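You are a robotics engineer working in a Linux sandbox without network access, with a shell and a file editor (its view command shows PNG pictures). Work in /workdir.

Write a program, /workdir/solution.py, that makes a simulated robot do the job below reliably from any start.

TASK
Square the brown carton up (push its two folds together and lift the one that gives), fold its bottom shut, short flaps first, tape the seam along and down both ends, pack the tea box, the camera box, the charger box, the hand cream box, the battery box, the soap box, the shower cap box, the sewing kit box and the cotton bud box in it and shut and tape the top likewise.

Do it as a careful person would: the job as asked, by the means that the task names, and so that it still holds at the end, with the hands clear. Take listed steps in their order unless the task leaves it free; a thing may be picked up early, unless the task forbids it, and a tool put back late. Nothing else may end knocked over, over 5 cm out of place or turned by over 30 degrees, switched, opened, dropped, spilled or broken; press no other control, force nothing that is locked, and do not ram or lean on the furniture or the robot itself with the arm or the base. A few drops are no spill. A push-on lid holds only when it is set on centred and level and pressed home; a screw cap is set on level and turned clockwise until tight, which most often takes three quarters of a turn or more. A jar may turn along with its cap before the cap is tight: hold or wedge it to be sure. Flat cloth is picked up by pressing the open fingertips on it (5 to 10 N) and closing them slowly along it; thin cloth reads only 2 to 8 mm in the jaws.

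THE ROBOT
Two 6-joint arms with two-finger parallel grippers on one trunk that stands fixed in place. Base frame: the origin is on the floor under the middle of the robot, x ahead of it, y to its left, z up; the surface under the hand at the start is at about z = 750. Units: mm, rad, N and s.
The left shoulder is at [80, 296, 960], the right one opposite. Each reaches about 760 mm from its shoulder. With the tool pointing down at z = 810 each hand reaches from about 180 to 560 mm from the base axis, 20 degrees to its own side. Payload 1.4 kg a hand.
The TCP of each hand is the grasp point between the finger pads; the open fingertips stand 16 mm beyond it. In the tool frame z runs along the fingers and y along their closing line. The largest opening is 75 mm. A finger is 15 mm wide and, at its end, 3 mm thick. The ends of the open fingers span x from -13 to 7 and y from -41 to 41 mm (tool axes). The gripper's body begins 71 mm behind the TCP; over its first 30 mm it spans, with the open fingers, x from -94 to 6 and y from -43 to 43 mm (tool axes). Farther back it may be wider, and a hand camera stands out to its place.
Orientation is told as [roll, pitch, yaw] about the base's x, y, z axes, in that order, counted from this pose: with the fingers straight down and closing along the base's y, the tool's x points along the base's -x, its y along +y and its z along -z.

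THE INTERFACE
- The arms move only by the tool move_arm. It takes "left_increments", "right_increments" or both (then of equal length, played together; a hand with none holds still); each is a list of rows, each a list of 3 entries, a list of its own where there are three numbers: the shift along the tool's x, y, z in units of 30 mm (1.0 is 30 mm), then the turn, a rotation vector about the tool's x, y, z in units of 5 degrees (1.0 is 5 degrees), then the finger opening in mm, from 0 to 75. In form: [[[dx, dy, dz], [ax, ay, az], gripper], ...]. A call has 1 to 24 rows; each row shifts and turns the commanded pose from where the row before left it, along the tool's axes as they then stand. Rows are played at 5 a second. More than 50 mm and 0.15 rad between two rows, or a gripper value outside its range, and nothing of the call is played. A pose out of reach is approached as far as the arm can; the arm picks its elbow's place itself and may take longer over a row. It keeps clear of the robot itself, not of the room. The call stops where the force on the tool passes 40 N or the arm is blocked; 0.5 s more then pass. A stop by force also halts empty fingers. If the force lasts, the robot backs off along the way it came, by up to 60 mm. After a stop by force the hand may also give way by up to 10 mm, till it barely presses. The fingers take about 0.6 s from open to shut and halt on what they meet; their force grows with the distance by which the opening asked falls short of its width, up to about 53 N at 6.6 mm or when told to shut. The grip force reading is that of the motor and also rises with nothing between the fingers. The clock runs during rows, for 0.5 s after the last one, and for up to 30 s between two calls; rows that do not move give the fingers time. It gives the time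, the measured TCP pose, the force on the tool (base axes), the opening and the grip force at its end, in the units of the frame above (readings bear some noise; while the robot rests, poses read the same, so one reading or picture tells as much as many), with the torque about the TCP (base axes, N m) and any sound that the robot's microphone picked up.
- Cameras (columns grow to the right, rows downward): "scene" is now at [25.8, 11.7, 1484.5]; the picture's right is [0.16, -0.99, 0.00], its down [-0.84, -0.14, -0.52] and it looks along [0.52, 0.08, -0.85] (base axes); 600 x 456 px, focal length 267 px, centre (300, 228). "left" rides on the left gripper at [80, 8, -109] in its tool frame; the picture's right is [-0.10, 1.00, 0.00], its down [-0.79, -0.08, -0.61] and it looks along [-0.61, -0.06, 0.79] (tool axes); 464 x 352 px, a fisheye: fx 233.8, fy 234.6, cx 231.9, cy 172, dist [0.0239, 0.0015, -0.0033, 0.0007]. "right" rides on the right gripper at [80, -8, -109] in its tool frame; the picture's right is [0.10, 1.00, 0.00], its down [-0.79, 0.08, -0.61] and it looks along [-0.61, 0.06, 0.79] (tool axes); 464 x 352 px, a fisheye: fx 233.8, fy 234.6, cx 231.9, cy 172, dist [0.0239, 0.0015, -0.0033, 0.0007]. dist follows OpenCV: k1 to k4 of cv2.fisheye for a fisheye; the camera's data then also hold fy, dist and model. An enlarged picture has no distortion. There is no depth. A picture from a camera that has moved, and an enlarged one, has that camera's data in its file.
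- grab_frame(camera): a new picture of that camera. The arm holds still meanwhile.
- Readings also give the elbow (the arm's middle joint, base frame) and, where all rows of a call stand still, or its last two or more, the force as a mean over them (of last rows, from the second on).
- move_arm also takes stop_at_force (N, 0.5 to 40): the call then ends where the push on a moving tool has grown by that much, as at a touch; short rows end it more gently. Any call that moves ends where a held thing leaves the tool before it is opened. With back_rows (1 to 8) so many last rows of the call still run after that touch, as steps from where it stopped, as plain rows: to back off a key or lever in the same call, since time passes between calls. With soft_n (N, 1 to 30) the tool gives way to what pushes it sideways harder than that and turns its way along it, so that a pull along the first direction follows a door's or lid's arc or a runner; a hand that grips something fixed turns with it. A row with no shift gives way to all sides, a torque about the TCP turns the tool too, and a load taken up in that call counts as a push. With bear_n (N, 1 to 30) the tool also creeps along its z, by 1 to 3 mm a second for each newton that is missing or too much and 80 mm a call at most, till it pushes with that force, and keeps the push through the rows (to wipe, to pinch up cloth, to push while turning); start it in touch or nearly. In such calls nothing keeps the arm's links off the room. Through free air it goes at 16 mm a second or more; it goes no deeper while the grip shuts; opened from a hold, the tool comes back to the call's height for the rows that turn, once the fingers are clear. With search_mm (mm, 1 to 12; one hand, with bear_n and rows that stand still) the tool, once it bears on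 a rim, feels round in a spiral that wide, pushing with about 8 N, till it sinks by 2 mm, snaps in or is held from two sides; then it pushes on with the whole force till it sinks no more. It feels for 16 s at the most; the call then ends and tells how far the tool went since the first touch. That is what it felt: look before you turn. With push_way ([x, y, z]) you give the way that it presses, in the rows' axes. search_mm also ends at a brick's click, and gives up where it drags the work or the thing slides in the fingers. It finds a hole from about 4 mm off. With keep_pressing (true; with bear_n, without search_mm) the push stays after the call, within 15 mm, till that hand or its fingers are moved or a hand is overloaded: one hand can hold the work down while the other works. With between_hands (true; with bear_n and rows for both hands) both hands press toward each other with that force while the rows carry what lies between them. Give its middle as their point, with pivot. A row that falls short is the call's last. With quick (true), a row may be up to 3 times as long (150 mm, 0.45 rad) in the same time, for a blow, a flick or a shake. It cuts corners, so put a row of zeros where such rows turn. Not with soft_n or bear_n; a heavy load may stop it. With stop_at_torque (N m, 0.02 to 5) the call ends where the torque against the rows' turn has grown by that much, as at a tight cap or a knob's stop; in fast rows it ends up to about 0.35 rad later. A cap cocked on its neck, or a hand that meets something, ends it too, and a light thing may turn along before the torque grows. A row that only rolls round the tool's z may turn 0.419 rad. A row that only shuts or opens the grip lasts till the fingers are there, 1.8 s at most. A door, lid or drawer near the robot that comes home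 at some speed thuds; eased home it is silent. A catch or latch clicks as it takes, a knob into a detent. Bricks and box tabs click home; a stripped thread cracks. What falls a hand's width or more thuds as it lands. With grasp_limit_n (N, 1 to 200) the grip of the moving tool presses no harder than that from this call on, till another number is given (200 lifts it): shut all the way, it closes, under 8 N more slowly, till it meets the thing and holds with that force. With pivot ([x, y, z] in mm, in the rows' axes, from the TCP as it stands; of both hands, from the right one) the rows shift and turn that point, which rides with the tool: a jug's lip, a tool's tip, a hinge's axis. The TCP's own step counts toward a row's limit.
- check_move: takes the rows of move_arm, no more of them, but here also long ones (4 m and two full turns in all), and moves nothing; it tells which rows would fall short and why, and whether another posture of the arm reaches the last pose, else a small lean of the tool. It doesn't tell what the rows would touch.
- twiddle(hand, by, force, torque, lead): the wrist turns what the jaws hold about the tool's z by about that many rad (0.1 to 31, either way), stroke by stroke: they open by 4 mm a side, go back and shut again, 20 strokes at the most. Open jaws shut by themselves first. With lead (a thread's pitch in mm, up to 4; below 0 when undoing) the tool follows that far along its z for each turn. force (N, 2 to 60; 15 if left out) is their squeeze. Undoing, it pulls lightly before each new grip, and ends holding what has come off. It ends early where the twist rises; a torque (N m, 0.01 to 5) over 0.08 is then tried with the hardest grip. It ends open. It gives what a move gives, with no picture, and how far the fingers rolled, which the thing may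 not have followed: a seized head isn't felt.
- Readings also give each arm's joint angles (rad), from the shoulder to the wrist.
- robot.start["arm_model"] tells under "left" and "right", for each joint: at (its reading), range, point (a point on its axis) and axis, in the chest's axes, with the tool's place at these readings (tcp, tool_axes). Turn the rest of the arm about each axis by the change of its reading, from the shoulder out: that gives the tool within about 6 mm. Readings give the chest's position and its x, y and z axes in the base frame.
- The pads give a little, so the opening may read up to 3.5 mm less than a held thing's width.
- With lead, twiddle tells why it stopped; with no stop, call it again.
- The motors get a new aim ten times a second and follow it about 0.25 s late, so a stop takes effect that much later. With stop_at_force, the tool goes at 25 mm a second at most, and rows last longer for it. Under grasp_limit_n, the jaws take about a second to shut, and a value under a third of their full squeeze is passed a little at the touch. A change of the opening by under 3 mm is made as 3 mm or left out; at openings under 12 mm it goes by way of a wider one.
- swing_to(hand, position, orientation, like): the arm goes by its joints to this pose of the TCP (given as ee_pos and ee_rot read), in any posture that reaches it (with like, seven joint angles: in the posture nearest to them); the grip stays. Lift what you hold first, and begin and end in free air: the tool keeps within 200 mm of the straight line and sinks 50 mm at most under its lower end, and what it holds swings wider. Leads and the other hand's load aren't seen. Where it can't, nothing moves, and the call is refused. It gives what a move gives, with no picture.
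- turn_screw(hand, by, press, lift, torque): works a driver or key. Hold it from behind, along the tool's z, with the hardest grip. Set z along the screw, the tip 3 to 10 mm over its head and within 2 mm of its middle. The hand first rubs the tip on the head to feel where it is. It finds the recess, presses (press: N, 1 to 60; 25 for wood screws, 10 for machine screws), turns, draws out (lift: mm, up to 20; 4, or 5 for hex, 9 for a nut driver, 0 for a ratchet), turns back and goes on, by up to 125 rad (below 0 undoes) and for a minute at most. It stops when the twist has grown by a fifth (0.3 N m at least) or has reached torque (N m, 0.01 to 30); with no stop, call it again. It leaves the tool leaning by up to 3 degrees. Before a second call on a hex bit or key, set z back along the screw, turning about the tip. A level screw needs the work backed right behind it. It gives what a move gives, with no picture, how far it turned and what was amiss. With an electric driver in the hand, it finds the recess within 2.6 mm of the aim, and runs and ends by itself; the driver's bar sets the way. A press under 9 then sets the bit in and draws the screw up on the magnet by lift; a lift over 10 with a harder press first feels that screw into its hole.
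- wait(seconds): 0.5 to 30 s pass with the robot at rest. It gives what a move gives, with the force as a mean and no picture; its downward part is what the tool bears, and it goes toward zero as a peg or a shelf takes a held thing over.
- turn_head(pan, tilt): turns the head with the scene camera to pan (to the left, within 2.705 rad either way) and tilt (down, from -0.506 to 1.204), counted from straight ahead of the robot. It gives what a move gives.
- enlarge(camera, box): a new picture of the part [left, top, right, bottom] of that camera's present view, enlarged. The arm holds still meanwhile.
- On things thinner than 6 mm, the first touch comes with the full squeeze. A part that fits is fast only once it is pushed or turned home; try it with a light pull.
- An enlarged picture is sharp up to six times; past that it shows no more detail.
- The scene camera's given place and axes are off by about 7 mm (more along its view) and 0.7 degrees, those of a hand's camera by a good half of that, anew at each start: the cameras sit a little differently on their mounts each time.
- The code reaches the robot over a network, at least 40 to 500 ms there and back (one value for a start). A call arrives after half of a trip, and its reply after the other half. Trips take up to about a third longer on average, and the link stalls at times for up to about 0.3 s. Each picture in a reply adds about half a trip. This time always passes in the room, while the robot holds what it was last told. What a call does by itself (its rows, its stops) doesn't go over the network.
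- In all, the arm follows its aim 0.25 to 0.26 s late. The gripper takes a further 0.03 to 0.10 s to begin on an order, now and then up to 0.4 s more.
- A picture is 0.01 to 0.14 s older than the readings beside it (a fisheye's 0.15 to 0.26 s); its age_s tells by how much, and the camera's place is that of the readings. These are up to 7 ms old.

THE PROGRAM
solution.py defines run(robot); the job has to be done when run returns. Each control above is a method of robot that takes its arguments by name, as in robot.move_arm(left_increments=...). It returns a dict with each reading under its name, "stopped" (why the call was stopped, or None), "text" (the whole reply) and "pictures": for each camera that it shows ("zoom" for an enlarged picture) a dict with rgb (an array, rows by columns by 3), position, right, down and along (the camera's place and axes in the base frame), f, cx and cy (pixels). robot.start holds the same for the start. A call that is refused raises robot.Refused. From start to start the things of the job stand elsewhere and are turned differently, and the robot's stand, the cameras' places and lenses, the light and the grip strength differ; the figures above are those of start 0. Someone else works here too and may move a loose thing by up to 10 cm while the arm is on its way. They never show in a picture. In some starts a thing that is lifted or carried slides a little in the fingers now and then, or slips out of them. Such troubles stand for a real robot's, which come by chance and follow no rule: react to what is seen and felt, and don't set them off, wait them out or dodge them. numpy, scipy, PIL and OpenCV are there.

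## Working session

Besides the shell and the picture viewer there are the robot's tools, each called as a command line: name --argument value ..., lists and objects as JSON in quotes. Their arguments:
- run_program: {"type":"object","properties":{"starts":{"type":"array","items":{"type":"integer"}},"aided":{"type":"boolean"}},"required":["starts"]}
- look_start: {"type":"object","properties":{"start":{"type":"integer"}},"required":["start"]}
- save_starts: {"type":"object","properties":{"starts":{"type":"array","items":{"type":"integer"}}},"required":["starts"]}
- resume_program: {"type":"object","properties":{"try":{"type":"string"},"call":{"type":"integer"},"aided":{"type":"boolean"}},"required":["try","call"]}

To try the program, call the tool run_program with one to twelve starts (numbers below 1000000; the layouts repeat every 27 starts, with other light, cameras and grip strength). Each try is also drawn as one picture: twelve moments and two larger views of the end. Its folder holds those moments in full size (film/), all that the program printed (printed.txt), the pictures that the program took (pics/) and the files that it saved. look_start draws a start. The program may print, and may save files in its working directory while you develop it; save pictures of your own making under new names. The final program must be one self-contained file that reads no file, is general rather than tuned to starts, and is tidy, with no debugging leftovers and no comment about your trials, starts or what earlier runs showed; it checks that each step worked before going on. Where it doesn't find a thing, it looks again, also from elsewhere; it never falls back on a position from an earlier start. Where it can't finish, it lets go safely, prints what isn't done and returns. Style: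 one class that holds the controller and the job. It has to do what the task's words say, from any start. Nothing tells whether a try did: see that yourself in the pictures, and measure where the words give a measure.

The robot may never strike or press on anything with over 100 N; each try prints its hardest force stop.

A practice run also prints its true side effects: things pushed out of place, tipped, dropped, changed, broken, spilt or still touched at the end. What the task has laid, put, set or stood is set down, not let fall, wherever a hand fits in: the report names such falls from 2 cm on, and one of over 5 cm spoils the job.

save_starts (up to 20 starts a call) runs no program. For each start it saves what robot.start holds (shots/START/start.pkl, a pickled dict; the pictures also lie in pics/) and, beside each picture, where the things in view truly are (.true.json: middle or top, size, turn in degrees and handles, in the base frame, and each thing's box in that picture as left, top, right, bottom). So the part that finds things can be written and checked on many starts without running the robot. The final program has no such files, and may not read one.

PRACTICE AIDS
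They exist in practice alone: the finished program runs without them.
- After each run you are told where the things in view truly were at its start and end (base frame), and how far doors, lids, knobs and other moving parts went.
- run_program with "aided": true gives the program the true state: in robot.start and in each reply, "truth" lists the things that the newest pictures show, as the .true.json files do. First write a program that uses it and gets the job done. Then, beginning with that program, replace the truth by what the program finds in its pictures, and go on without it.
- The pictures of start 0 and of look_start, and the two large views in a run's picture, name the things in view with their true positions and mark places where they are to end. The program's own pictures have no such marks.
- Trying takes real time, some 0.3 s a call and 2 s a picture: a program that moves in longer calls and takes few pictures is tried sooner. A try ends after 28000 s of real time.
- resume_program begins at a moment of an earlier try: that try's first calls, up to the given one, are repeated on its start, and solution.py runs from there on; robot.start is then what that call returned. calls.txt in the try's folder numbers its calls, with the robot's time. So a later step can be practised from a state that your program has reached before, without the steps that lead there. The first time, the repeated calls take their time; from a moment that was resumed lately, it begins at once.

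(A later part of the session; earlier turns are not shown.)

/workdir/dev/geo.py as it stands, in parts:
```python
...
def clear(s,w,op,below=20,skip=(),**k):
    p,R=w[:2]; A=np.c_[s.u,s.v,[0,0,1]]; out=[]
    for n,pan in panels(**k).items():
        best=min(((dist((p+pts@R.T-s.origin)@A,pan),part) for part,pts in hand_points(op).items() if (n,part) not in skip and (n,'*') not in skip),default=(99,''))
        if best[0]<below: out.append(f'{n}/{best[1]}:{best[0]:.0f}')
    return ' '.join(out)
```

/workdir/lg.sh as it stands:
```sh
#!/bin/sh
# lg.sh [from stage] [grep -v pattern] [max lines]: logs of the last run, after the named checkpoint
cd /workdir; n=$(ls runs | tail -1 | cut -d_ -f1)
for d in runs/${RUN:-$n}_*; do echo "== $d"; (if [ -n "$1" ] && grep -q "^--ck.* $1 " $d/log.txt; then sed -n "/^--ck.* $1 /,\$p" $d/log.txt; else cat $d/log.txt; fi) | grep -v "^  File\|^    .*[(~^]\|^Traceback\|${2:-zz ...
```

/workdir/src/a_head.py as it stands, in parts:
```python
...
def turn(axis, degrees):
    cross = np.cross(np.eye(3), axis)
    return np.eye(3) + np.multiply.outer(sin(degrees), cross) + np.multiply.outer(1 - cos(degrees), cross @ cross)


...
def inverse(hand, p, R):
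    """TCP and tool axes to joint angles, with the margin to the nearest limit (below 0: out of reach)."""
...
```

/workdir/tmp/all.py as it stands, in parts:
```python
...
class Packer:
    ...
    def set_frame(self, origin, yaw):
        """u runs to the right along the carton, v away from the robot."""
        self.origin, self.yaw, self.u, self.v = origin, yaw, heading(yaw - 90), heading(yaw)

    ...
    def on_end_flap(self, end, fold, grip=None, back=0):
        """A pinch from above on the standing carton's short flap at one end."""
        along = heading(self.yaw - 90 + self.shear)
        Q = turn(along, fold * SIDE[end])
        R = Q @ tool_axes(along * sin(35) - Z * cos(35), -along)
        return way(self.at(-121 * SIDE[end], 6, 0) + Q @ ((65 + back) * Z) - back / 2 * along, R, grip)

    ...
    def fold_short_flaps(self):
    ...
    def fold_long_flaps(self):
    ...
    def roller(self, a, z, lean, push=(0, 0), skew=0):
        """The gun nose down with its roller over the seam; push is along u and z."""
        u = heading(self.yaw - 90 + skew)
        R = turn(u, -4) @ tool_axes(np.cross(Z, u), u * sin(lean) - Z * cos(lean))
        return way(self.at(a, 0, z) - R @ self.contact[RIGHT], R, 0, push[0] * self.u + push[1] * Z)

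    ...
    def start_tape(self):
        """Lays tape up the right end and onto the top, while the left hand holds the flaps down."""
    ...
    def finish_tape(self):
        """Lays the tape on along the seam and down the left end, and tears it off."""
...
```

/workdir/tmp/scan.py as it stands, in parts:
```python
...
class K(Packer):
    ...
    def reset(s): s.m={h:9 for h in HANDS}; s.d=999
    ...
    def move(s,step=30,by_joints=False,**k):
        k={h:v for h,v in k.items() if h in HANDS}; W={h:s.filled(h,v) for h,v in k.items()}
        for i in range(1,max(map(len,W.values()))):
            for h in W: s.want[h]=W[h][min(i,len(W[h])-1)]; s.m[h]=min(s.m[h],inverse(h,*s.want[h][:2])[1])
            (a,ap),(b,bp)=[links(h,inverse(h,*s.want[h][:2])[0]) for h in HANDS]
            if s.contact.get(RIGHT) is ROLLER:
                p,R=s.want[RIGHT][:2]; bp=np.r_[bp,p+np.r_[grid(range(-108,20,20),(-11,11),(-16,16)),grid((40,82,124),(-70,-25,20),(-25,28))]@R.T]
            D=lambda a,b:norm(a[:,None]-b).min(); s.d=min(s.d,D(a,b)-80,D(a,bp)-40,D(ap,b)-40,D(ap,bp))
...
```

```bash
cd /workdir; cat tmp/scan.py; cat tmp/an3.py; RUN=113 ./lg.sh packed zzzz 60 | sed -n '/start3/,/start5/p' | tail -32
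```

```text
exec(open('dev/off.py').read().split('if __name__')[0]); import geo
def links(h,q):
    p,R=forward(h,q); sw=-SIDE[h]*q[0]; e=arm_base(h)+heading(np.degrees(sw))*(20+UPPER*np.sin(q[1]))+Z*UPPER*np.cos(q[1])
    f=q[1]+q[2]-CRANK; w=e+FORE*(heading(np.degrees(sw))*np.sin(f)+Z*np.cos(f)); c=p-R@vec(44,0,166.3); t=np.linspace(0,1,8)[:,None]
    return np.r_[e+t*(w-e),w+t[::2]*(c-w)],p+np.concatenate(hand_parts(20))@R.T
class K(Packer):
    def __init__(s,o,yaw):
        s.set_frame(o,yaw); s.want={h:way(vec(310,340*SIDE[h],1040),tool_axes(heading(SIDE[h]*10)*.3-Z,-X),0) for h in HANDS}
        s.trim={};s.felt={};s.contact={};s.load={}; s.reset(); s.folds=np.zeros(4); s.shear=90; s.upright=o[2]<900; s.sounds=[]; s.headroom=1065
    def reset(s): s.m={h:9 for h in HANDS}; s.d=999
    @staticmethod
    def leg(hand,a,b,count,by):
        try: return Packer.leg(hand,a,b,count,by)
        except RuntimeError: K.bad=hand; return np.linspace(inverse(hand,*a[:2])[0],inverse(hand,*b[:2])[0],count+1)
    def move(s,step=30,by_joints=False,**k):
        k={h:v for h,v in k.items() if h in HANDS}; W={h:s.filled(h,v) for h,v in k.items()}
        for i in range(1,max(map(len,W.values()))):
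            for h in W: s.want[h]=W[h][min(i,len(W[h])-1)]; s.m[h]=min(s.m[h],inverse(h,*s.want[h][:2])[1])
            (a,ap),(b,bp)=[links(h,inverse(h,*s.want[h][:2])[0]) for h in HANDS]
            if s.contact.get(RIGHT) is ROLLER:
                p,R=s.want[RIGHT][:2]; bp=np.r_[bp,p+np.r_[grid(range(-108,20,20),(-11,11),(-16,16)),grid((40,82,124),(-70,-25,20),(-25,28))]@R.T]
            D=lambda a,b:norm(a[:,None]-b).min(); s.d=min(s.d,D(a,b)-80,D(a,bp)-40,D(ap,b)-40,D(ap,bp))
    def __getattr__(s,n):
        if n in('note_','troller'): return lambda *a,**k:None
        raise AttributeError(n)
    see_standing=settle=feel=check=lambda *a,**k:None
    pinches=holds_gun=lambda *a:True
if __name__=='__main__':
  for z in (932.6,848.6):
    print('z',z)
    for x,y in ((410,-105),(440,-60),(440,-105),(440,-150),(470,-60),(470,-105),(500,-80)):
        o=''
        for yaw in (12,20,28,36):
            k=K(vec(x,y,z),yaw); w=k.bar(-52,-8); c=geo.clear(k,w,0,99,[(n+p,'*') for n in'lrfb' for p in('flap','wall') if n+p!='fflap']).split(':')[-1]
            c2=geo.clear(k,w,0,99,[(n+p,'*') for n in'lrfb' for p in('flap','wall') if n+p!='bflap'],b=43).split(':')[-1]
            k.want[RIGHT]=w; k.fold_long_flaps(); o+=f' | {c:>2},{c2:>2} L{100*k.m[LEFT]:3.0f} d{k.d:3.0f}'; k.reset(); k.contact[RIGHT]=ROLLER; k.tape(); o+=f' T{100*k.m[LEFT]:3.0f},{100*k.m[RIGHT]:3.0f} d{k.d:3.0f}'
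        print(x,y,o)
exec(open("tmp/scan.py").read().split("\nif __name__")[0])
GUNP=np.r_[grid(range(-108,20,16),(-12,12),(-16,16)),np.concatenate([vec(82,-25,z)+55*heading(np.arange(0,360,30)) for z in(-25,28)])]
def rp(k,skew):
    out=[]
    for a,z,lean,sk in ((-50,19,30,skew/2),(-85,19,45,skew*.8),(-110,19,55,skew),(-146,18,58,skew),(-136,-25,58,skew),(-136,-52,53,skew),(-155,-48,53,skew)):
        p,R=k.roller(a,z,lean,skew=sk)[:2]; q,m=inverse(RIGHT,p,R); b,bp=links(RIGHT,q); out.append((m,b,bp,p+GUNP@R.T))
    return min(o[0] for o in out),np.concatenate([o[1] for o in out]),np.concatenate([o[2] for o in out]),np.concatenate([o[3] for o in out])
D=lambda a,b:norm(a[:,None]-b).min()
def anc(k,P,a,b,az,lean,roll):
    R=tool_axes(heading(az)*sin(lean)-Z*cos(lean),-Z)@turn(Z,roll); p=k.at(a,b,7)-R@TIP; q,m=inverse(LEFT,p,R)
    if m<.03: return -99,m,0,0
    A,Ap=links(LEFT,q); A=np.r_[A,np.linspace(arm_base(LEFT),A[0],7)]
    d=min(D(A,P[1])-80,D(A,P[2])-40,D(Ap,P[1])-40,D(Ap,P[2]),D(A,P[3])-40,D(Ap,P[3]))
    loc=(Ap-k.origin)@np.c_[k.u,k.v,Z]; over=(abs(loc[:,0])<128)&(abs(loc[:,1])<94)&(norm(loc-(a,b,7))>35); c=loc[over,2].min()-7 if over.any() else 99
    ex=give(LEFT,q[None],-17*Z[None],TIP)[0]; m2=np.minimum(q+ex-LOW,HIGH-q-ex).min()
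    return d,min(m,m2),c,0
if __name__=='__main__':
  for z in (932.6,):
   for x,y,yaw in ((409,-138,28),(415,-143,36),(440,-150,30),(460,-150,28),(460,-150,36),(440,-190,28),(480,-190,28),(500,-120,36)):
    k=K(vec(x,y,z),yaw); k.aside=0
    for skew in (0,10):
        P=rp(k,skew); res=[]
        for a,b,az,lean,roll in grid((-90,-60,-30),(55,68),(-70,-85,-100),(45,60,72),(-75,-50,-25,0)):
            d,m,c,_=anc(k,P,a,b,az,lean,roll)
            if m>.0 and c>8: res.append((round(d),a,b,az,lean,roll))
        print((x,y,yaw),'skew',skew,'mR %.2f'%P[0],'minx %d %d'%(P[2][:,0].min(),P[3][:,0].min()),'now %d'%anc(k,P,-78,64,-90,60,-50)[0],[tuple(map(int,r)) for r in sorted(res)[-2:]])
--ck 602 moved t 1090.7
603 crease_sh L -117,-26,109 e3,-4,1 F-2,1,-4 o39
604 rise L -125,-23,174 e-5,0,-3 F5,6,2 o39
605 park L -493,-129,175 e-4,0,-1 F1,3,3 o39
606 crease R 99,16,44 e-1,-1,-2 F-1,5,0 o3
607 crease R 73,-29,101 e-1,-3,-1 F2,-3,-2 o39
608 rise R 74,-29,175 e-1,-4,-2 F1,-3,-3 o39
609 park R 184,-216,177 e-2,-4,1 F0,4,4 o39
610 carton 505 -120 7 90 3 7 0 -2 S q=0.87 err=[ 1. -1.] 1.4 sh-2 Bb90 rb90 rt8
611 crease_sh R -116,-18,107 e-1,-3,-3 F-4,5,2 o60
612 settle R -116,-15,113 e-1,0,2 F3,-2,-2 o60
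613 crease_sh R -120,17,53 e1,1,2 F1,0,-2 o2
614 crease R -99,15,49 e0,-1,2 F2,-6,-2 o2
615 crease R -73,-26,105 e0,1,3 F-3,4,1 o39
616 rise R -73,-29,174 e1,-2,-2 F1,-2,-4 o39
617 park R 194,-219,179 e-1,-4,2 F-2,4,2 o39
618 carton 501 -119 8 90 13 8 2 -4 S q=0.86 err=[-2. -2.] 2.1 sh-2 Bb90 rb90 rt7
--ck 618 creased2 t 1126.7
  621 right mid=502,-116,802 y6 phi270 r0 sh88 lt7 rt107
  624 left mid=502,-116,802 y6 phi270 r-0 sh88 lt74 rt73
  628 left mid=502,-116,802 y6 phi270 r-0 sh88 lb90 lt87
--ck 629 short2 t 1143.8
630 carton 502 -119 7 90 93 85 1 -6 S q=0.89 err=[-1. -3.] 1.7 sh-2 lb90 lt87
  634 back 43 mid=498,-118,802 y9 phi270 r-0 sh88 ft40 lb90 lt89
  637 back 76 mid=498,-116,802 y10 phi270 r0 sh88 fb90 ft74 lb90 lt89
  641 R on mid=498,-116,802 y10 phi270 r-0 sh88 ft80 lb90 lt90 rt89
  643 released mid=498,-116,802 y9 phi270 r0 sh88 ft79 lt90 rt89
  645 back flat mid=498,-116,802 y9 phi270 r0 sh88 ft90 lt90 rb90 rt90
648 carton 501 -121 9 90 90 90 0 91 S q=0.84 err=[ 2. -5.] -0.3 sh-2 ft90 rb90 rt90
  650 front mid=499,-116,802 y9 phi270 r0 sh88 Bt73 ft90 lt90 rb90 rt90
RuntimeError: the left hand cannot reach [365. -71. 867.]
== runs/113_start5
```

```bash
cd /workdir; cat tmp/p1.py | head -20; cat > tmp/p3.py <<'E'
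exec(open("tmp/scan.py").read().split("\nif __name")[0])
K.see_roller=lambda s:s.move(right=s.roller(165,35,12))
K.lays_tape=lambda s,*p:s.move(right=list(p)) or True
K.astray=set(); K.check_pinch=lambda *a:None
def swivel(self):
    angle=self.ang; pivot, Q = self.at(*self.piv, 0), turn(Z, angle)
    self.m0=self.m[LEFT]; self.m[LEFT]=9
    self.move(8, **{hand: [way(pivot + Q @ (p - pivot), Q @ R)] for hand, (p, R, _, force) in self.want.items()})
    self.m1=self.m[LEFT]; self.m[LEFT]=9
    self.set_frame(pivot + Q @ (self.origin - pivot), self.yaw + angle)
K.swivel=swivel
def test(z,x,y,yaw,ang,piv=(160,0)):
    k=K(vec(x,y,z),yaw); k.ang=ang; k.piv=piv
    mp=[inverse(h,*k.on_end_flap(e,0)[:2])[1] for h,e in((LEFT,LEFT),(RIGHT,RIGHT),(RIGHT,LEFT))]
    k.fold_short_flaps(); w=k.want[RIGHT]; c=geo.clear(k,w,0,99,[(n+p,'*') for n in'lrfb' for p in('flap','wall') if n+p!='fflap']).split(':')[-1]
    o=f'{z:.0f} {x} {y} {yaw}+{ang} {piv} pin%d,%d,%d'%tuple(100*vec(*mp))+f' bar{100*k.m[RIGHT]:3.0f},{c:>2}'; k.reset()
    k.fold_long_flaps(); o+=f' L{100*k.m0:3.0f},{100*k.m1:3.0f},{100*k.m[LEFT]:3.0f} R{100*k.m[RIGHT]:3.0f} d{k.d:3.0f} ->%d,%d,%d'%(*k.origin[:2],k.yaw); k.reset(); k.contact[RIGHT]=ROLLER; k.start_tape(); o+=f' S{100*k.m[RIGHT]:3.0f} d{k.d:3.0f}'; k.reset(); k.finish_tape(); o+=f' T{100*k.m[LEFT]:3.0f},{100*k.m[RIGHT]:3.0f} d{k.d:3.0f}'
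    print(o)
if __name__=='__main__':
    test(932.6,462,-115,11,20)
    for x,y,yaw in((505,-130,7),(530,-130,7),(530,-160,7),(505,-160,7),(520,-130,14),(545,-130,14)):
        for ang,piv in((22,(160,0)),(22,(60,0)),(22,(0,0)),(14,(60,0))): test(848.6,x,y,yaw,ang,piv)
E
python3 tmp/p3.py
```

```text
exec(open("tmp/scan.py").read().split("\nif __name__")[0])
def ways(k):
    k.stacks=Counter(); out={}
    for n in BOXES:
        k.boxes={n:Block(vec(450,300,750+BOXES[n][2]/2),0,vec(*BOXES[n])/2)}; k.fixtures={'x':Block(vec(0,0,0),0,vec(1,1,1))}
        g=k.packing_grasp(n); out[n]=k.way_in(g); k.stacks[SLOTS[n]]+=BOXES[n][2]
    return out
def pin(k,h,fold):
    Q=turn(k.v,fold*SIDE[h]); return inverse(h,k.at(-121*SIDE[h],6,0)+Q@(62*Z),Q@tool_axes(k.v*sin(35)-Z*cos(35),-k.v))[1]
if __name__=='__main__':
  for x,y in ((370,-60),(370,-30),(410,-30),(410,0),(425,-25),(440,-90),(470,-115),(490,-130)):
    for yaw in (-6,10,25,40) if x<430 else (-6,5,12):
        k=K(vec(x,y,848.6),yaw); W=ways(k)
        print(x,y,yaw,*['%4.0f'%(100*inverse(LEFT,*w[-1][:2])[1]) for w in W.values()],'| lean',*['%2.0f'%np.degrees(norm(rotvec(w[2][1].T@w[-1][1]))) for w in W.values()],'| pinch',*['%3.0f'%(100*pin(k,h,f)) for h in HANDS for f in(-80,-36,0,52)])
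933 462 -115 11+20 (160, 0) pin35,80,53 bar  8,21 L 24, 17, 17 R  8 d 52 ->410,-134,31 S 67 d 56 T  8, 57 d 28
849 505 -130 7+22 (160, 0) pin39,108,66 bar 17,21 L 12, -2, -2 R  8 d 52 ->446,-148,29 S 57 d 56 T  8, 22 d 35
849 505 -130 7+22 (60, 0) pin39,108,66 bar 17,21 L 12,  6,  6 R  8 d 52 ->483,-137,29 S 60 d 56 T  8, 27 d  9
849 505 -130 7+22 (0, 0) pin39,108,66 bar 17,21 L 12, 12, 12 R  8 d 52 ->505,-130,29 S 63 d 56 T-14, 30 d -1
849 505 -130 7+14 (60, 0) pin39,108,66 bar 17,21 L 12, 17, 17 R  8 d 52 ->490,-133,21 S 57 d 56 T-14, 38 d-34
849 530 -130 7+22 (160, 0) pin22,104,47 bar  7,21 L 19,  5,  5 R  8 d 52 ->471,-148,29 S 59 d 56 T  8, 24 d 20
849 530 -130 7+22 (60, 0) pin22,104,47 bar  7,21 L 19, 14, 14 R  8 d 52 ->508,-137,29 S 64 d 56 T-17, 29 d  1
849 530 -130 7+22 (0, 0) pin22,104,47 bar  7,21 L 19, 19, 19 R  8 d 52 ->530,-130,29 S 67 d 56 T-40, 33 d -7
849 530 -130 7+14 (60, 0) pin22,104,47 bar  7,21 L 19, 25, 25 R  8 d 52 ->515,-133,21 S 60 d 56 T-39, 41 d-30
849 530 -160 7+22 (160, 0) pin3,104,64 bar  1,21 L 22, 11, 11 R  8 d 52 ->471,-178,29 S 60 d 56 T  8, 18 d 29
849 530 -160 7+22 (60, 0) pin3,104,64 bar  1,21 L 22, 19, 19 R  8 d 52 ->508,-167,29 S 65 d 56 T-18, 24 d 13
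849 530 -160 7+22 (0, 0) pin3,104,64 bar  1,21 L 22, 24, 24 R  8 d 52 ->530,-160,29 S 68 d 56 T-40, 27 d  9
849 530 -160 7+14 (60, 0) pin3,104,64 bar  1,21 L 22, 29, 25 R  8 d 52 ->515,-163,21 S 61 d 56 T-40, 35 d-27
849 505 -160 7+22 (160, 0) pin20,108,82 bar 10,21 L 15,  4,  4 R  7 d 52 ->446,-178,29 S 58 d 56 T  8, 17 d 35
849 505 -160 7+22 (60, 0) pin20,108,82 bar 10,21 L 15, 12, 12 R  8 d 52 ->483,-167,29 S 61 d 56 T  7, 21 d 20
849 505 -160 7+22 (0, 0) pin20,108,82 bar 10,21 L 15, 16, 16 R  8 d 52 ->505,-160,29 S 64 d 56 T-15, 25 d 11
849 505 -160 7+14 (60, 0) pin20,108,82 bar 10,21 L 15, 22, 22 R  8 d 52 ->490,-163,21 S 58 d 56 T-15, 32 d-20
849 520 -130 14+22 (160, 0) pin28,100,71 bar 10,21 L  6, -1, -1 R  1 d 52 ->464,-155,36 S 62 d 56 T  8, 19 d 40
849 520 -130 14+22 (60, 0) pin28,100,71 bar 10,21 L  6,  5,  5 R  1 d 52 ->499,-139,36 S 67 d 56 T  4, 25 d 18
849 520 -130 14+22 (0, 0) pin28,100,71 bar 10,21 L  6,  9,  9 R -0 d 52 ->520,-130,36 S 70 d 56 T-17, 29 d 10
849 520 -130 14+14 (60, 0) pin28,100,71 bar 10,21 L  6, 14, 14 R  1 d 52 ->506,-135,28 S 63 d 56 T-17, 31 d -5
849 545 -130 14+22 (160, 0) pin11,77,53 bar -5,21 L 14,  6,  6 R  8 d 52 ->489,-155,36 S 63 d 56 T  8, 21 d 28
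849 545 -130 14+22 (60, 0) pin11,77,53 bar -5,21 L 14, 12, 12 R -4 d 52 ->524,-139,36 S 68 d 56 T-21, 27 d 12
849 545 -130 14+22 (0, 0) pin11,77,53 bar -5,21 L 14, 17, 17 R-24 d 52 ->545,-130,36 S 54 d 56 T-42, 31 d  4
849 545 -130 14+14 (60, 0) pin11,77,53 bar -5,21 L 14, 21, 21 R  8 d 52 ->531,-135,28 S 67 d 56 T-43, 33 d -7
```

```bash
cd /workdir; cat src/a_vision.py src/a_wcarton.py
```

```text
def make_view(picture):
    """A picture as tints, blurred much and little, with its camera; axes are its right, down and along."""
    position, axes = vec(*picture['position']), np.c_[picture['right'], picture['down'], picture['along']]
    light = np.log(picture['rgb'].astype(np.float32) + 8)
    tints = np.dstack([light[..., 0] - light[..., 1], light[..., 2] - light[..., 1], light[..., 1]])
    return View(position, axes, vec(picture['f'], picture.get('fy', picture['f'])), vec(picture['cx'], picture['cy']) - 0.5,
                picture.get('dist'), cv2.GaussianBlur(tints, (0, 0), 2.2), cv2.GaussianBlur(tints, (0, 0), 0.7),
                np.ones(tints.shape[:2], np.float32))


def project(view, points):
    local = (points - view.position) @ view.axes
    across = local[..., :2]
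    if view.dist is None:
        return view.middle + view.focal * across / np.maximum(local[..., 2:], 1)
    radius = norm(across) + 1e-9
    angle = np.arctan2(radius, local[..., 2])
    return view.middle + view.focal * across * (angle * np.polyval([*view.dist[::-1], 1], angle ** 2) / radius)[..., None]


def sample(image, pixels):
    """The image at the pixels; 0 outside it."""
    flat = pixels.reshape(-1, 2).astype(np.float32)
    padded = np.resize(flat, (len(flat) // 1000 + 1, 1000, 2))
    values = cv2.remap(image, padded, None, cv2.INTER_LINEAR)
    return values.reshape(-1, *image.shape[2:])[:len(flat)].reshape(pixels.shape[:-1] + image.shape[2:])


def hide(view, points):
    """Marks the hull of the points as hiding what is behind it."""
    ahead = points[(points - view.position) @ view.axes[:, 2] > 5]
    if len(ahead):
        hull = cv2.convexHull(np.clip(project(view, ahead), -5000, 5000).astype(np.int32))
        cv2.fillConvexPoly(view.clear, hull, 0)
        cv2.polylines(view.clear, [hull], True, 0, 9)


def steps(view, lines, reach):
    """The mean step in tint across lines of points (..., point, xyz), with the share of each that is in sight."""
    pixels = project(view, lines)
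    along = np.gradient(pixels, axis=-2)
    aside = reach * along[..., ::-1] * (1, -1) / (norm(along)[..., None] + 1e-9)
    image = view.soft if reach > 2 else view.sharp
    seen = np.floor(sample(view.clear, pixels + aside) * sample(view.clear, pixels - aside) + 0.01)
    step = (sample(image, pixels + aside) - sample(image, pixels - aside)) * seen[..., None]
    return step.sum(-2) / (seen.sum(-1, keepdims=True) + 0.5), seen.mean(-1)


def contrast(step):
    return np.log1p(norm(step * (2.5, 2.5, 1)) / 0.1)


def climb(score, start, spread, rounds=12, count=120):
    """The parameters near start with the best score(parameters, reach in pixels), by a narrowing random search."""
    random = np.random.default_rng(0)
    best, spread = vec(*start), np.diag(vec(*spread))
    for i in range(rounds):
        moves = np.r_[np.zeros((1, len(best))), random.normal(size=(count, len(best)))] @ spread
        scores = score(best + moves, 3.0 if i < rounds // 3 else 1.3)
        elite = moves[np.argsort(-scores)[:count // 9]]
        spread = np.linalg.cholesky(0.7 * elite.T @ elite / len(elite) + 0.3 * spread.T @ spread + 1e-9 * np.eye(len(best))).T
        best = best + (elite[0] + elite.mean(0)) / 2
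    return best, scores.max()


_ALONG = np.linspace(-0.8, 0.8, 7)
EDGES = np.array([np.insert(np.tile(corner, (len(_ALONG), 1)), axis, _ALONG, 1)
                  for axis in range(3) for corner in grid((-1, 1), (-1, 1))])
EDGE_FACES = np.array([np.diag(edge[3])[edge[3] != 0] for edge in EDGES.round(3)])


def box_score(view, half, centre, axes, reach):
    """How well the edges of a box at these poses match the picture."""
    rows = axes.transpose(0, 2, 1)
    eye = np.einsum('nij,nj->ni', rows, view.position - centre)
    facing = ((EDGE_FACES @ eye.T).T - (np.abs(EDGE_FACES) @ half).T).max(1) / norm(eye)[:, None]
    step, seen = steps(view, centre[:, None, None] + (EDGES * half) @ rows[:, None], reach)
    weight = (facing > 0) * np.repeat(half, 4)
    return (contrast(step) * seen * weight).sum(1) / weight.sum(1)


def fit_box(view, box, spread, rounds=12):
    """The box, moved (x, y, z, yaw) to where the picture shows it, and the score of the match."""
    found, score = climb(lambda x, reach: box_score(view, box.half, x[:, :3], turn(Z, x[:, 3]), reach),
                         (*box.centre, box.yaw), spread, rounds)
    return Block(found[:3], found[3], box.half), score


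def tint_miss(view, name, tints, table):
    """How far tints, against the table's there, are from a box's, in units of what is usual."""
    tint = vec(*TINTS[name])
    usual = np.r_[[0.04 + 0.25 * norm(tint[:2])] * 2, 0.1 + 0.3 * norm(tint[:2]) + 0.15 * abs(tint[2])]
    return norm((tints - table - tint) / usual)


def likeness(view, name, box, table_tint):
    """How much a box's top has its tint, from 0 to 1."""
    top = project(view, box.centre + (grid(_ALONG, _ALONG, (1,)) * box.half) @ turn(Z, -box.yaw))
    ring = project(view, box.centre - box.half[2] * Z + 62 * heading(np.arange(0, 360, 10)))
    table = np.r_[table_tint, np.percentile(sample(view.sharp, ring)[:, 2], 70) - 0.03]
    return np.exp(-tint_miss(view, name, np.median(sample(view.sharp, top), 0), table) ** 2 / 12)


def find_table(view):
    """The table's top by its front edge, and its tint."""
    tint = np.median(sample(view.sharp, project(view, grid(np.arange(380, 660, 10), np.arange(100, 380, 10), (TABLE,)))), 0)
    like = np.float32(norm(view.sharp[..., :2] - tint[:2]) < 0.08) * (view.sharp[..., 2] > tint[2] - 0.45)
    distance, yaw = grid(np.arange(100, 420, 4), np.arange(-52, 53, 2)).T
    ahead, aside = grid((-30, -18, -6, 6, 18, 30), np.arange(-450, 451, 30)).T
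    pixels = project(view, (np.c_[ahead, aside, 0 * ahead] + distance[:, None, None] * X) @ turn(Z, -yaw) + TABLE * Z)
    best = ((sample(like, pixels) - 0.5) * sample(view.clear, pixels) * np.sign(ahead)).sum(1).argmax()
    return Block((distance[best] + 260) * heading(yaw[best]) + TABLE * Z, yaw[best], vec(252, 900, 100)), tint[:2]


def find_box(view, name, half, table, table_tint):
    """Searches the table for a box that lies with these half sizes. Gives the best match and its score."""
    xs, ys = np.arange(200, 850, 4), np.arange(-520, 600, 4)
    points = grid(xs, ys, (TABLE + 2 * half[2],)).reshape(len(xs), len(ys), 3)
    pixels = project(view, points)
    tints = sample(view.sharp, pixels)
    around = np.dstack([np.broadcast_to(table_tint, (len(xs), len(ys), 2)), cv2.medianBlur(np.uint8(tints[..., 2] * 40), 35) / 40])
    like = np.exp(-tint_miss(view, name, tints, around) ** 2 / 2) * sample(view.clear, pixels)
    blobs = (cv2.blur(like, (9, 9)) - cv2.blur(like, (29, 29))) * (gap(table, points) < -38)
    best = None, 0
    for _ in range(4):
        peak = np.unravel_index(blobs.argmax(), blobs.shape)
        if blobs[peak] < 0.1:
            break
        blobs[norm(points - points[peak]) < 45] = 0
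        tries = grid(*[np.arange(-18, 19, 6)] * 2, (-half[2],), np.arange(0, 180, 12)) + np.r_[points[peak], 0]
        scores = box_score(view, half, tries[:, :3], turn(Z, tries[:, 3]), 3)
        for quarter in (tries[:, 3] < 90, tries[:, 3] >= 90):
            start = tries[quarter][scores[quarter].argmax()]
            box, score = fit_box(view, Block(start[:3], start[3], half), (3, 3, 0, 7))
            score *= likeness(view, name, box, table_tint) * (gap(table, box.centre) < -32)
            best = max(best, (box, score), key=lambda match: match[1])
    return best


def sight(view, pixels):
    """The directions of pixels in the camera's own axes."""
    across = (pixels - view.middle) / view.focal
    radius = angle = norm(across)[..., None] + 1e-9
    if view.dist is None:
        return unit(np.concatenate([across, radius ** 0], -1))
    for _ in range(5):
        angle = radius / np.polyval([*view.dist[::-1], 1], angle ** 2)
    return np.concatenate([across / radius * np.sin(angle), np.cos(angle)], -1)


def fingertip_pixel(brightest, guess):
    """The end of the dark fingertip that points up in a hand camera's picture near a pixel."""
    pixels = guess + grid(np.arange(-22, 22, 0.25), np.arange(-22, 22, 0.25))[:, ::-1].reshape(176, 176, 2)
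    patch = np.exp(sample(brightest, pixels))
    dark, light = np.percentile(patch, (4, 60))
    labels, sizes = cv2.connectedComponentsWithStats(np.uint8(patch <= 0.72 * dark + 0.28 * light + 0.01))[1:3]
    finger = pixels[labels == 1 + sizes[1:, cv2.CC_STAT_AREA].argmax()]
    top = finger[:, 1].min()
    return vec(finger[finger[:, 1] < top + 3, 0].mean(), top)


def refine(residuals, doubt):
    """The corrections, each expected within its doubt, that make the residual vectors small; outliers weigh less."""
    x = np.zeros(len(doubt))
    for scale in (8, 4, 2, 1, 1, 1):
        now = residuals(x)
        weight = np.repeat(1 / np.hypot(1, norm(now) / scale), 3) / 0.8
        slopes = np.stack([(residuals(x + step) - now).ravel() for step in np.eye(len(x)) * 1e-3], 1) / 1e-3
        x -= np.linalg.lstsq(np.r_[slopes * weight[:, None], np.diag(1 / doubt)],
                             np.r_[now.ravel() * weight, x / doubt], rcond=None)[0]
    return x


def carton_panels(x, stance):
    """The corners of the walls and flaps for rows of (x, y, z, yaw, shear, the four folds at the open end)."""
    lying, shut = stance
    u, v = heading(x[:, 3] - 90), heading(x[:, 3])
    mouth, across = (-v, Z + 0 * v) if lying else (Z + 0 * v, v)
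    shear = x[:, 4:5]
    slant = u * cos(shear) + across * sin(shear)
    middle = x[:, :3] + Z * (5 + 84 * np.abs(sin(shear)) if lying else 52 if shut else 136)
    square = (u * sin(shear) - across * cos(shear))
    panels = []
    for i, (along, half, out, apart) in enumerate(((slant, 85, -square, -120 * u), (slant, 85, square, 120 * u),
                                                   (u, 120, -across, -85 * slant), (u, 120, across, 85 * slant))):
        centre, (height, inset) = middle + apart + 2.5 * out, (46.6, 5) if i < 2 else (51, 2)
        strips = [(centre - height * mouth, centre + height * mouth, half + 1)]
        for end, fold in (1, x[:, 5 + i, None]), (-1, 90.0 * shut):
            hinge = centre + end * height * mouth
            strips.append((hinge, hinge + (136 - height) * (end * mouth * cos(fold) - out * sin(fold)), half - inset))
        panels += [np.stack([a - w * along, a + w * along, b + w * along, b - w * along], 1) for a, b, w in strips]
    return np.stack(panels, 1)


def _segments():
    """Short stretches of all panels' edges, as weights of the panels' corners."""
    corners, found = np.eye(48).reshape(12, 4, 48), []
    for panel, side in grid(range(12), range(4)).astype(int):
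        if side or panel % 3:
            share = np.linspace(0.04, 0.96, 10 if side % 2 else 20).reshape(-1, 5, 1)
            found += list(corners[panel, side] * (1 - share) + corners[panel, (side + 1) % 4] * share)
    return np.array(found)


SEGMENTS = _segments()


def unhidden(eye, points, panels):
    """Which points no panel hides from the eye."""
    frame = np.stack([panels[:, 1] - panels[:, 0], panels[:, 3] - panels[:, 0]], -1)
    normal = unit(np.cross(frame[..., 0], frame[..., 1]))
    inward = np.linalg.inv(np.concatenate([frame, normal[..., None]], -1))
    start, end = (np.einsum('kij,...kj->...ki', inward, p[..., None, :] - panels[:, 0]) for p in (eye, points))
    crossing = start + (end - start) * (start[..., 2:] / (start[..., 2:] - end[..., 2:] + 1e-9))
    covers = (start[..., 2] * end[..., 2] < 0) & (np.abs(end[..., 2]) > 3) & (np.abs(crossing[..., :2] - 0.5) < 0.52).all(-1)
    return ~covers.any(-1)


def snap(view, lines, x, start, spread, reach):
    """Moves the parameters x so that the lines(x) come to lie on edges within reach pixels of them."""
    probes = np.eye(len(x)) * 0.1
    pixels = project(view, lines(x + np.r_[probes[:1] * 0, probes]))
    normal = unit(pixels[0, :, -1] - pixels[0, :, 0] + 1e-6)[:, ::-1] * (1, -1)
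    slopes = ((pixels[1:] - pixels[0]).mean(2) * normal).sum(-1).T / 0.1 * spread
    offsets = np.arange(-reach - 1, reach + 1.1, 0.5)
    band = pixels[0][:, None] + offsets[:, None, None] * normal[:, None, None]
    profile, seen = sample(view.sharp, band).mean(2), sample(view.clear, band).min((1, 2)) > 0.99
    strength = contrast(profile[:, 4:] - profile[:, :-4]) * np.exp(-(offsets[2:-2] / reach) ** 2 / 2) * seen[:, None]
    offset, trust = offsets[2:-2][strength.argmax(1)], np.maximum(strength.max(1) - 0.2, 0)
    step = np.zeros(len(x))
    for scale in reach, reach / 2, 1.2, 1.2:
        weight = trust / (1 + ((offset - slopes @ step) / scale) ** 2)
        step = np.linalg.lstsq(np.r_[slopes * weight[:, None], np.eye(len(x))],
                               np.r_[offset * weight, (start - x) / spread], rcond=None)[0]
    return x + step * spread


def fit_carton(view, brown, stance, start, spread):
    """The carton's parameters that match the picture, first by its brown area, then by its edges.

    Also gives how many of the picture's edges it explains, and as its quality the share of its own edges that show."""
    def cover(corners):
        mask = np.zeros(small.shape, np.uint8)
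        for panel in np.clip(corners * 4, -9000, 9000).astype(np.int32):
            cv2.fillConvexPoly(mask, panel, 1, shift=4)
        return mask

    def area_score(tries, _):
        areas = [small[cover(corners) > 0].sum() for corners in project(view, carton_panels(tries, stance))]
        return areas - 3 * norm((tries - start) / spread) ** 2

    def lines(tries):
        return (segments.reshape(-1, 48) @ carton_panels(tries, stance).reshape(-1, 48, 3)).reshape(len(tries), -1, 5, 3)

    small = ((brown - 0.5) * view.clear)[::4, ::4]
    x = climb(area_score, start, spread, 16, 150)[0]
    for reach in 12, 9, 6, 4, 3, 2:
        panels = carton_panels(x[None], stance)[0]
        segments = SEGMENTS[unhidden(view.position, SEGMENTS @ panels.reshape(48, 3), panels).all(1)]
        x = snap(view, lines, x, start, spread, reach)
    inside = cover(project(view, panels))
    around = cv2.dilate(inside, np.ones((9, 9))) - cv2.dilate(inside, np.ones((3, 3)))
    filled = (small * inside > 0).sum() > 3 * (small * inside < 0).sum() and (small * around > 0).sum() < 0.2 * around.sum()
    step, seen = steps(view, lines(x[None])[0], 1.5)
    quality = filled * (np.clip(contrast(step) / 0.6, 0, 1) * seen).sum() / (seen.sum() + 1)
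    edges = cv2.Canny(np.uint8(np.clip(cv2.GaussianBlur(view.sharp[..., 2], (0, 0), 1) * 80 - 200, 0, 255)), 10, 22)
    drawn = cv2.polylines(0 * edges, project(view, lines(x[None])[0]).astype(np.int32), False, 1, 6)
    return Fit((edges * drawn * view.clear > 0).sum() * (1 + filled), quality, stance, x)


def brownness(view, table_tint):
    red, blue = np.moveaxis(view.sharp[..., :2] - table_tint, -1, 0)
    return (red > 0.1) & (red < 0.48) & (np.abs(blue + 1.35 * red) < 0.04 + 0.4 * red) | orangeness(view, table_tint)


def orangeness(view, table_tint):
    red, blue = np.moveaxis(view.sharp[..., :2] - table_tint, -1, 0)
    return (red > 0.3) & (red - blue > 1.0)
```

```bash
cd /workdir; for s in 7 8 9; do echo == $s; sed -n '/^--ck.* splayed /,$p' runs/113_start$s/log.txt | grep -v "^  File\|^    .*[(~^]\|^Traceback\| carton \|  in:" | cut -c1-130; done
```

```text
== 7
--ck 322 splayed t 606.7
331 tea l grasp c=6 pitch=89 at=[351. 464. 773.] d=[ 3. -4.  1.],1 sc=2.5 true=[ 9. -5.  1.],0 tilt=90
    err pick [2. 0. 7.] op 74.6
    err pick [1. 1. 6.] op 61.1
l tip=[-42.  26. -44.] err=[-0. -1.  7.] op=61.1 
350 camer l grasp c=15 pitch=75 at=[374. 330. 772.] d=[ 3. -2.  1.],2 sc=1.6 true=[ 9. -4.  2.],1 tilt=0
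    err pick [-2.  0.  6.] op 74.9
    err pick [-1.  0.  6.] op 65.6
    err put [7. 4. 4.] op 65.6
367 camer l grasp c=0 pitch=89 at=[322. 476. 772.] d=[3. 5. 1.],0 sc=1.7 true=[ 8. -4.  1.],1 tilt=0
    err pick [ 3.  2. 10.] op 72.0
380 camer l grasp c=0 pitch=89 at=[323. 483. 772.] d=[ 3. -4.  1.],1 sc=1.8 true=[ 9. -6.  2.],1 tilt=0
    err pick [6. 2. 5.] op 72.0
    err pick [5. 2. 4.] op 49.9
l tip=[-36. -30. -48.] err=[ 4. -1.  9.] op=49.3 
RuntimeError: cannot get at the charger box
== 8
--ck 373 splayed t 677.9
382 tea l grasp c=0 pitch=89 at=[381. 261. 773.] d=[-2.  1. -2.],-0 sc=2.6 true=[-4.  1. -2.],-0 tilt=90
    err pick [2. 1. 5.] op 74.9
l tip=[-41.  27. -55.] err=[-0. -2.  2.] op=60.8 
402 camer l grasp c=4 pitch=66 at=[597. 294. 773.] d=[ 0.  1. -4.],-1 sc=1.6 true=[-1.  0. -3.],-1 tilt=0
    err pick [-2. -1. -3.] op 49.4
    err put [ 6. -1.  6.] op 49.4
416 camer l grasp c=0 pitch=89 at=[354. 270. 772.] d=[ 5. -2. -3.],-7 sc=1.8 true=[-5.  1. -3.],0 tilt=0
    err pick [ 4. -0.  4.] op 72.2
TEXT 430 the left forearm leant on something, up to 7 N
l tip=[-34. -28. -51.] err=[ 7.  7. 12.] op=49.0 
TEXT 431 the left forearm leant on something, up to 6 N
438 charg l grasp c=0 pitch=89 at=[504. 351. 767.] d=[-3.  1. -1.],-0 sc=1.4 true=[-4.  0. -1.],-1 tilt=0
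    err pick [3. 1. 6.] op 69.9
    err pick [2. 0. 3.] op 47.1
l tip=[-40. -39. -23.] err=[-1. -2.  2.] op=47.1 
456 hand  l grasp c=2 pitch=75 at=[362. 400. 768.] d=[-6.  2.  2.],2 sc=1.8 true=[-8.  2.  2.],2 tilt=0
    err pick [14.  2.  6.] op 58.9
    err pick [9. 6. 2.] op 35.0
471 hand  l grasp c=0 pitch=89 at=[354. 286. 768.] d=[ 2.  2. -1.],-0 sc=1.8 true=[-5.  1. -1.],-0 tilt=0
    err pick [4. 1. 2.] op 57.8
l tip=[-44.  32. -23.] err=[-5.  0.  2.] op=35.0 
492 batte l grasp c=15 pitch=80 at=[426. 351. 764.] d=[-2.  2. -3.],1 sc=2.3 true=[-3.  2. -3.],-1 tilt=0
    err pick [ 2. -1.  6.] op 66.9
    err pick [ 2. -1.  4.] op 44.8
l tip=[ 27.  35. -73.] err=[-2. -2.  4.] op=44.8 
512 soap l grasp c=8 pitch=58 at=[486. 228. 762.] d=[-4.  2. -2.],1 sc=1.6 true=[-5. -0. -2.],0 tilt=0
    err put [ 1. -1.  4.] op 43.7
526 soap l grasp c=0 pitch=80 at=[354. 414. 762.] d=[-1. -1.  1.],14 sc=1.4 true=[-7.  5.  1.],0 tilt=0
529 soap l grasp c=0 pitch=80 at=[353. 413. 762.] d=[0. 1. 0.],-1 sc=1.6 true=[-7.  5.  0.],-0 tilt=0
    err pick [13. -6. 17.] op 64.2
RuntimeError: cannot find the shower cap box
== 9
--ck 335 splayed t 578.8
344 tea l grasp c=0 pitch=89 at=[450. 444. 773.] d=[-1.  1.  1.],-0 sc=2.5 true=[-5. -0.  1.],0 tilt=90
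    err pick [2. 1. 7.] op 74.9
357 tea l grasp c=0 pitch=89 at=[450. 443. 773.] d=[-1.  1.  1.],0 sc=2.5 true=[-5. -1.  1.],0 tilt=90
    err pick [ 3.  1. 11.] op 74.9
370 tea l grasp c=0 pitch=89 at=[450. 443. 773.] d=[-2.  2.  0.],1 sc=2.5 true=[-5. -0.  0.],0 tilt=90
    err pick [ 2.  1. 11.] op 74.9
383 tea l grasp c=10 pitch=75 at=[450. 443. 773.] d=[-1.  2.  2.],0 sc=2.6 true=[-5.  0.  2.],-0 tilt=90
    err pick [-2. -0.  3.] op 74.9
399 tea l grasp c=0 pitch=89 at=[450. 444. 773.] d=[1. 3. 0.],1 sc=2.5 true=[-5.  0.  0.],-0 tilt=90
    err pick [4. 1. 3.] op 74.9
l tip=[-42.  25. -49.] err=[-4. -3.  9.] op=60.3 
420 camer l grasp c=0 pitch=89 at=[318. 305. 773.] d=[-1.  1. -1.],-0 sc=1.7 true=[-5. -1. -0.],-1 tilt=0
    err pick [7. 0. 6.] op 70.5
    err pick [4. 0. 4.] op 48.9
l tip=[-41. -37. -51.] err=[-4. -2.  7.] op=48.9 
442 charg l grasp c=0 pitch=89 at=[481. 355. 767.] d=[-3.  1.  2.],0 sc=1.4 true=[-8. -1.  2.],0 tilt=0
    err pick [3. 1. 8.] op 69.9
454 charg l grasp c=0 pitch=89 at=[481. 355. 767.] d=[-1.  1.  4.],-0 sc=1.3 true=[-6. -1.  4.],-0 tilt=0
    err pick [-1. -0. -5.] op 47.1
l tip=[-45. -40. -21.] err=[-2. -1.  8.] op=47.1 
473 hand  l grasp c=11 pitch=87 at=[327. 448. 768.] d=[-1. -1.  3.],-1 sc=1.6 true=[-6. -2.  3.],-1 tilt=0
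    err pick [4. 2. 8.] op 59.0
486 hand  l grasp c=0 pitch=75 at=[327. 448. 768.] d=[-1.  1.  2.],-1 sc=1.6 true=[-6. -0.  2.],-1 tilt=0
    err pick [-7. -5.  2.] op 56.9
    err pick [-8. -5.  1.] op 35.1
    err put [5. 3. 3.] op 35.1
502 hand  l grasp c=6 pitch=87 at=[322. 444. 768.] d=[5. 1. 3.],0 sc=1.7 true=[-7. -1.  3.],-1 tilt=0
    err pick [-6. -3.  5.] op 58.0
    err pick [-6. -4.  4.] op 34.8
l tip=[-49.  24. -10.] err=[-3. -4.  6.] op=34.8 
525 batte l grasp c=11 pitch=80 at=[545. 476. 764.] d=[2. 2. 1.],0 sc=2.3 true=[-3. -1.  1.],-1 tilt=0
    err pick [-4. -1.  2.] op 66.8
    err pick [-7. -2. -4.] op 44.7
l tip=[ 21.  39. -78.] err=[2. 1. 3.] op=44.7 
546 soap l grasp c=2 pitch=58 at=[408. 245. 762.] d=[-3. -1.  2.],-0 sc=1.3 true=[-8. -3.  2.],0 tilt=0
559 soap l grasp c=2 pitch=80 at=[530. 476. 762.] d=[-2.  1.  4.],0 sc=1.4 true=[-6. -2.  4.],-0 tilt=0
    err pick [-1.  0. 13.] op 65.8
RuntimeError: cannot get at the soap box
```

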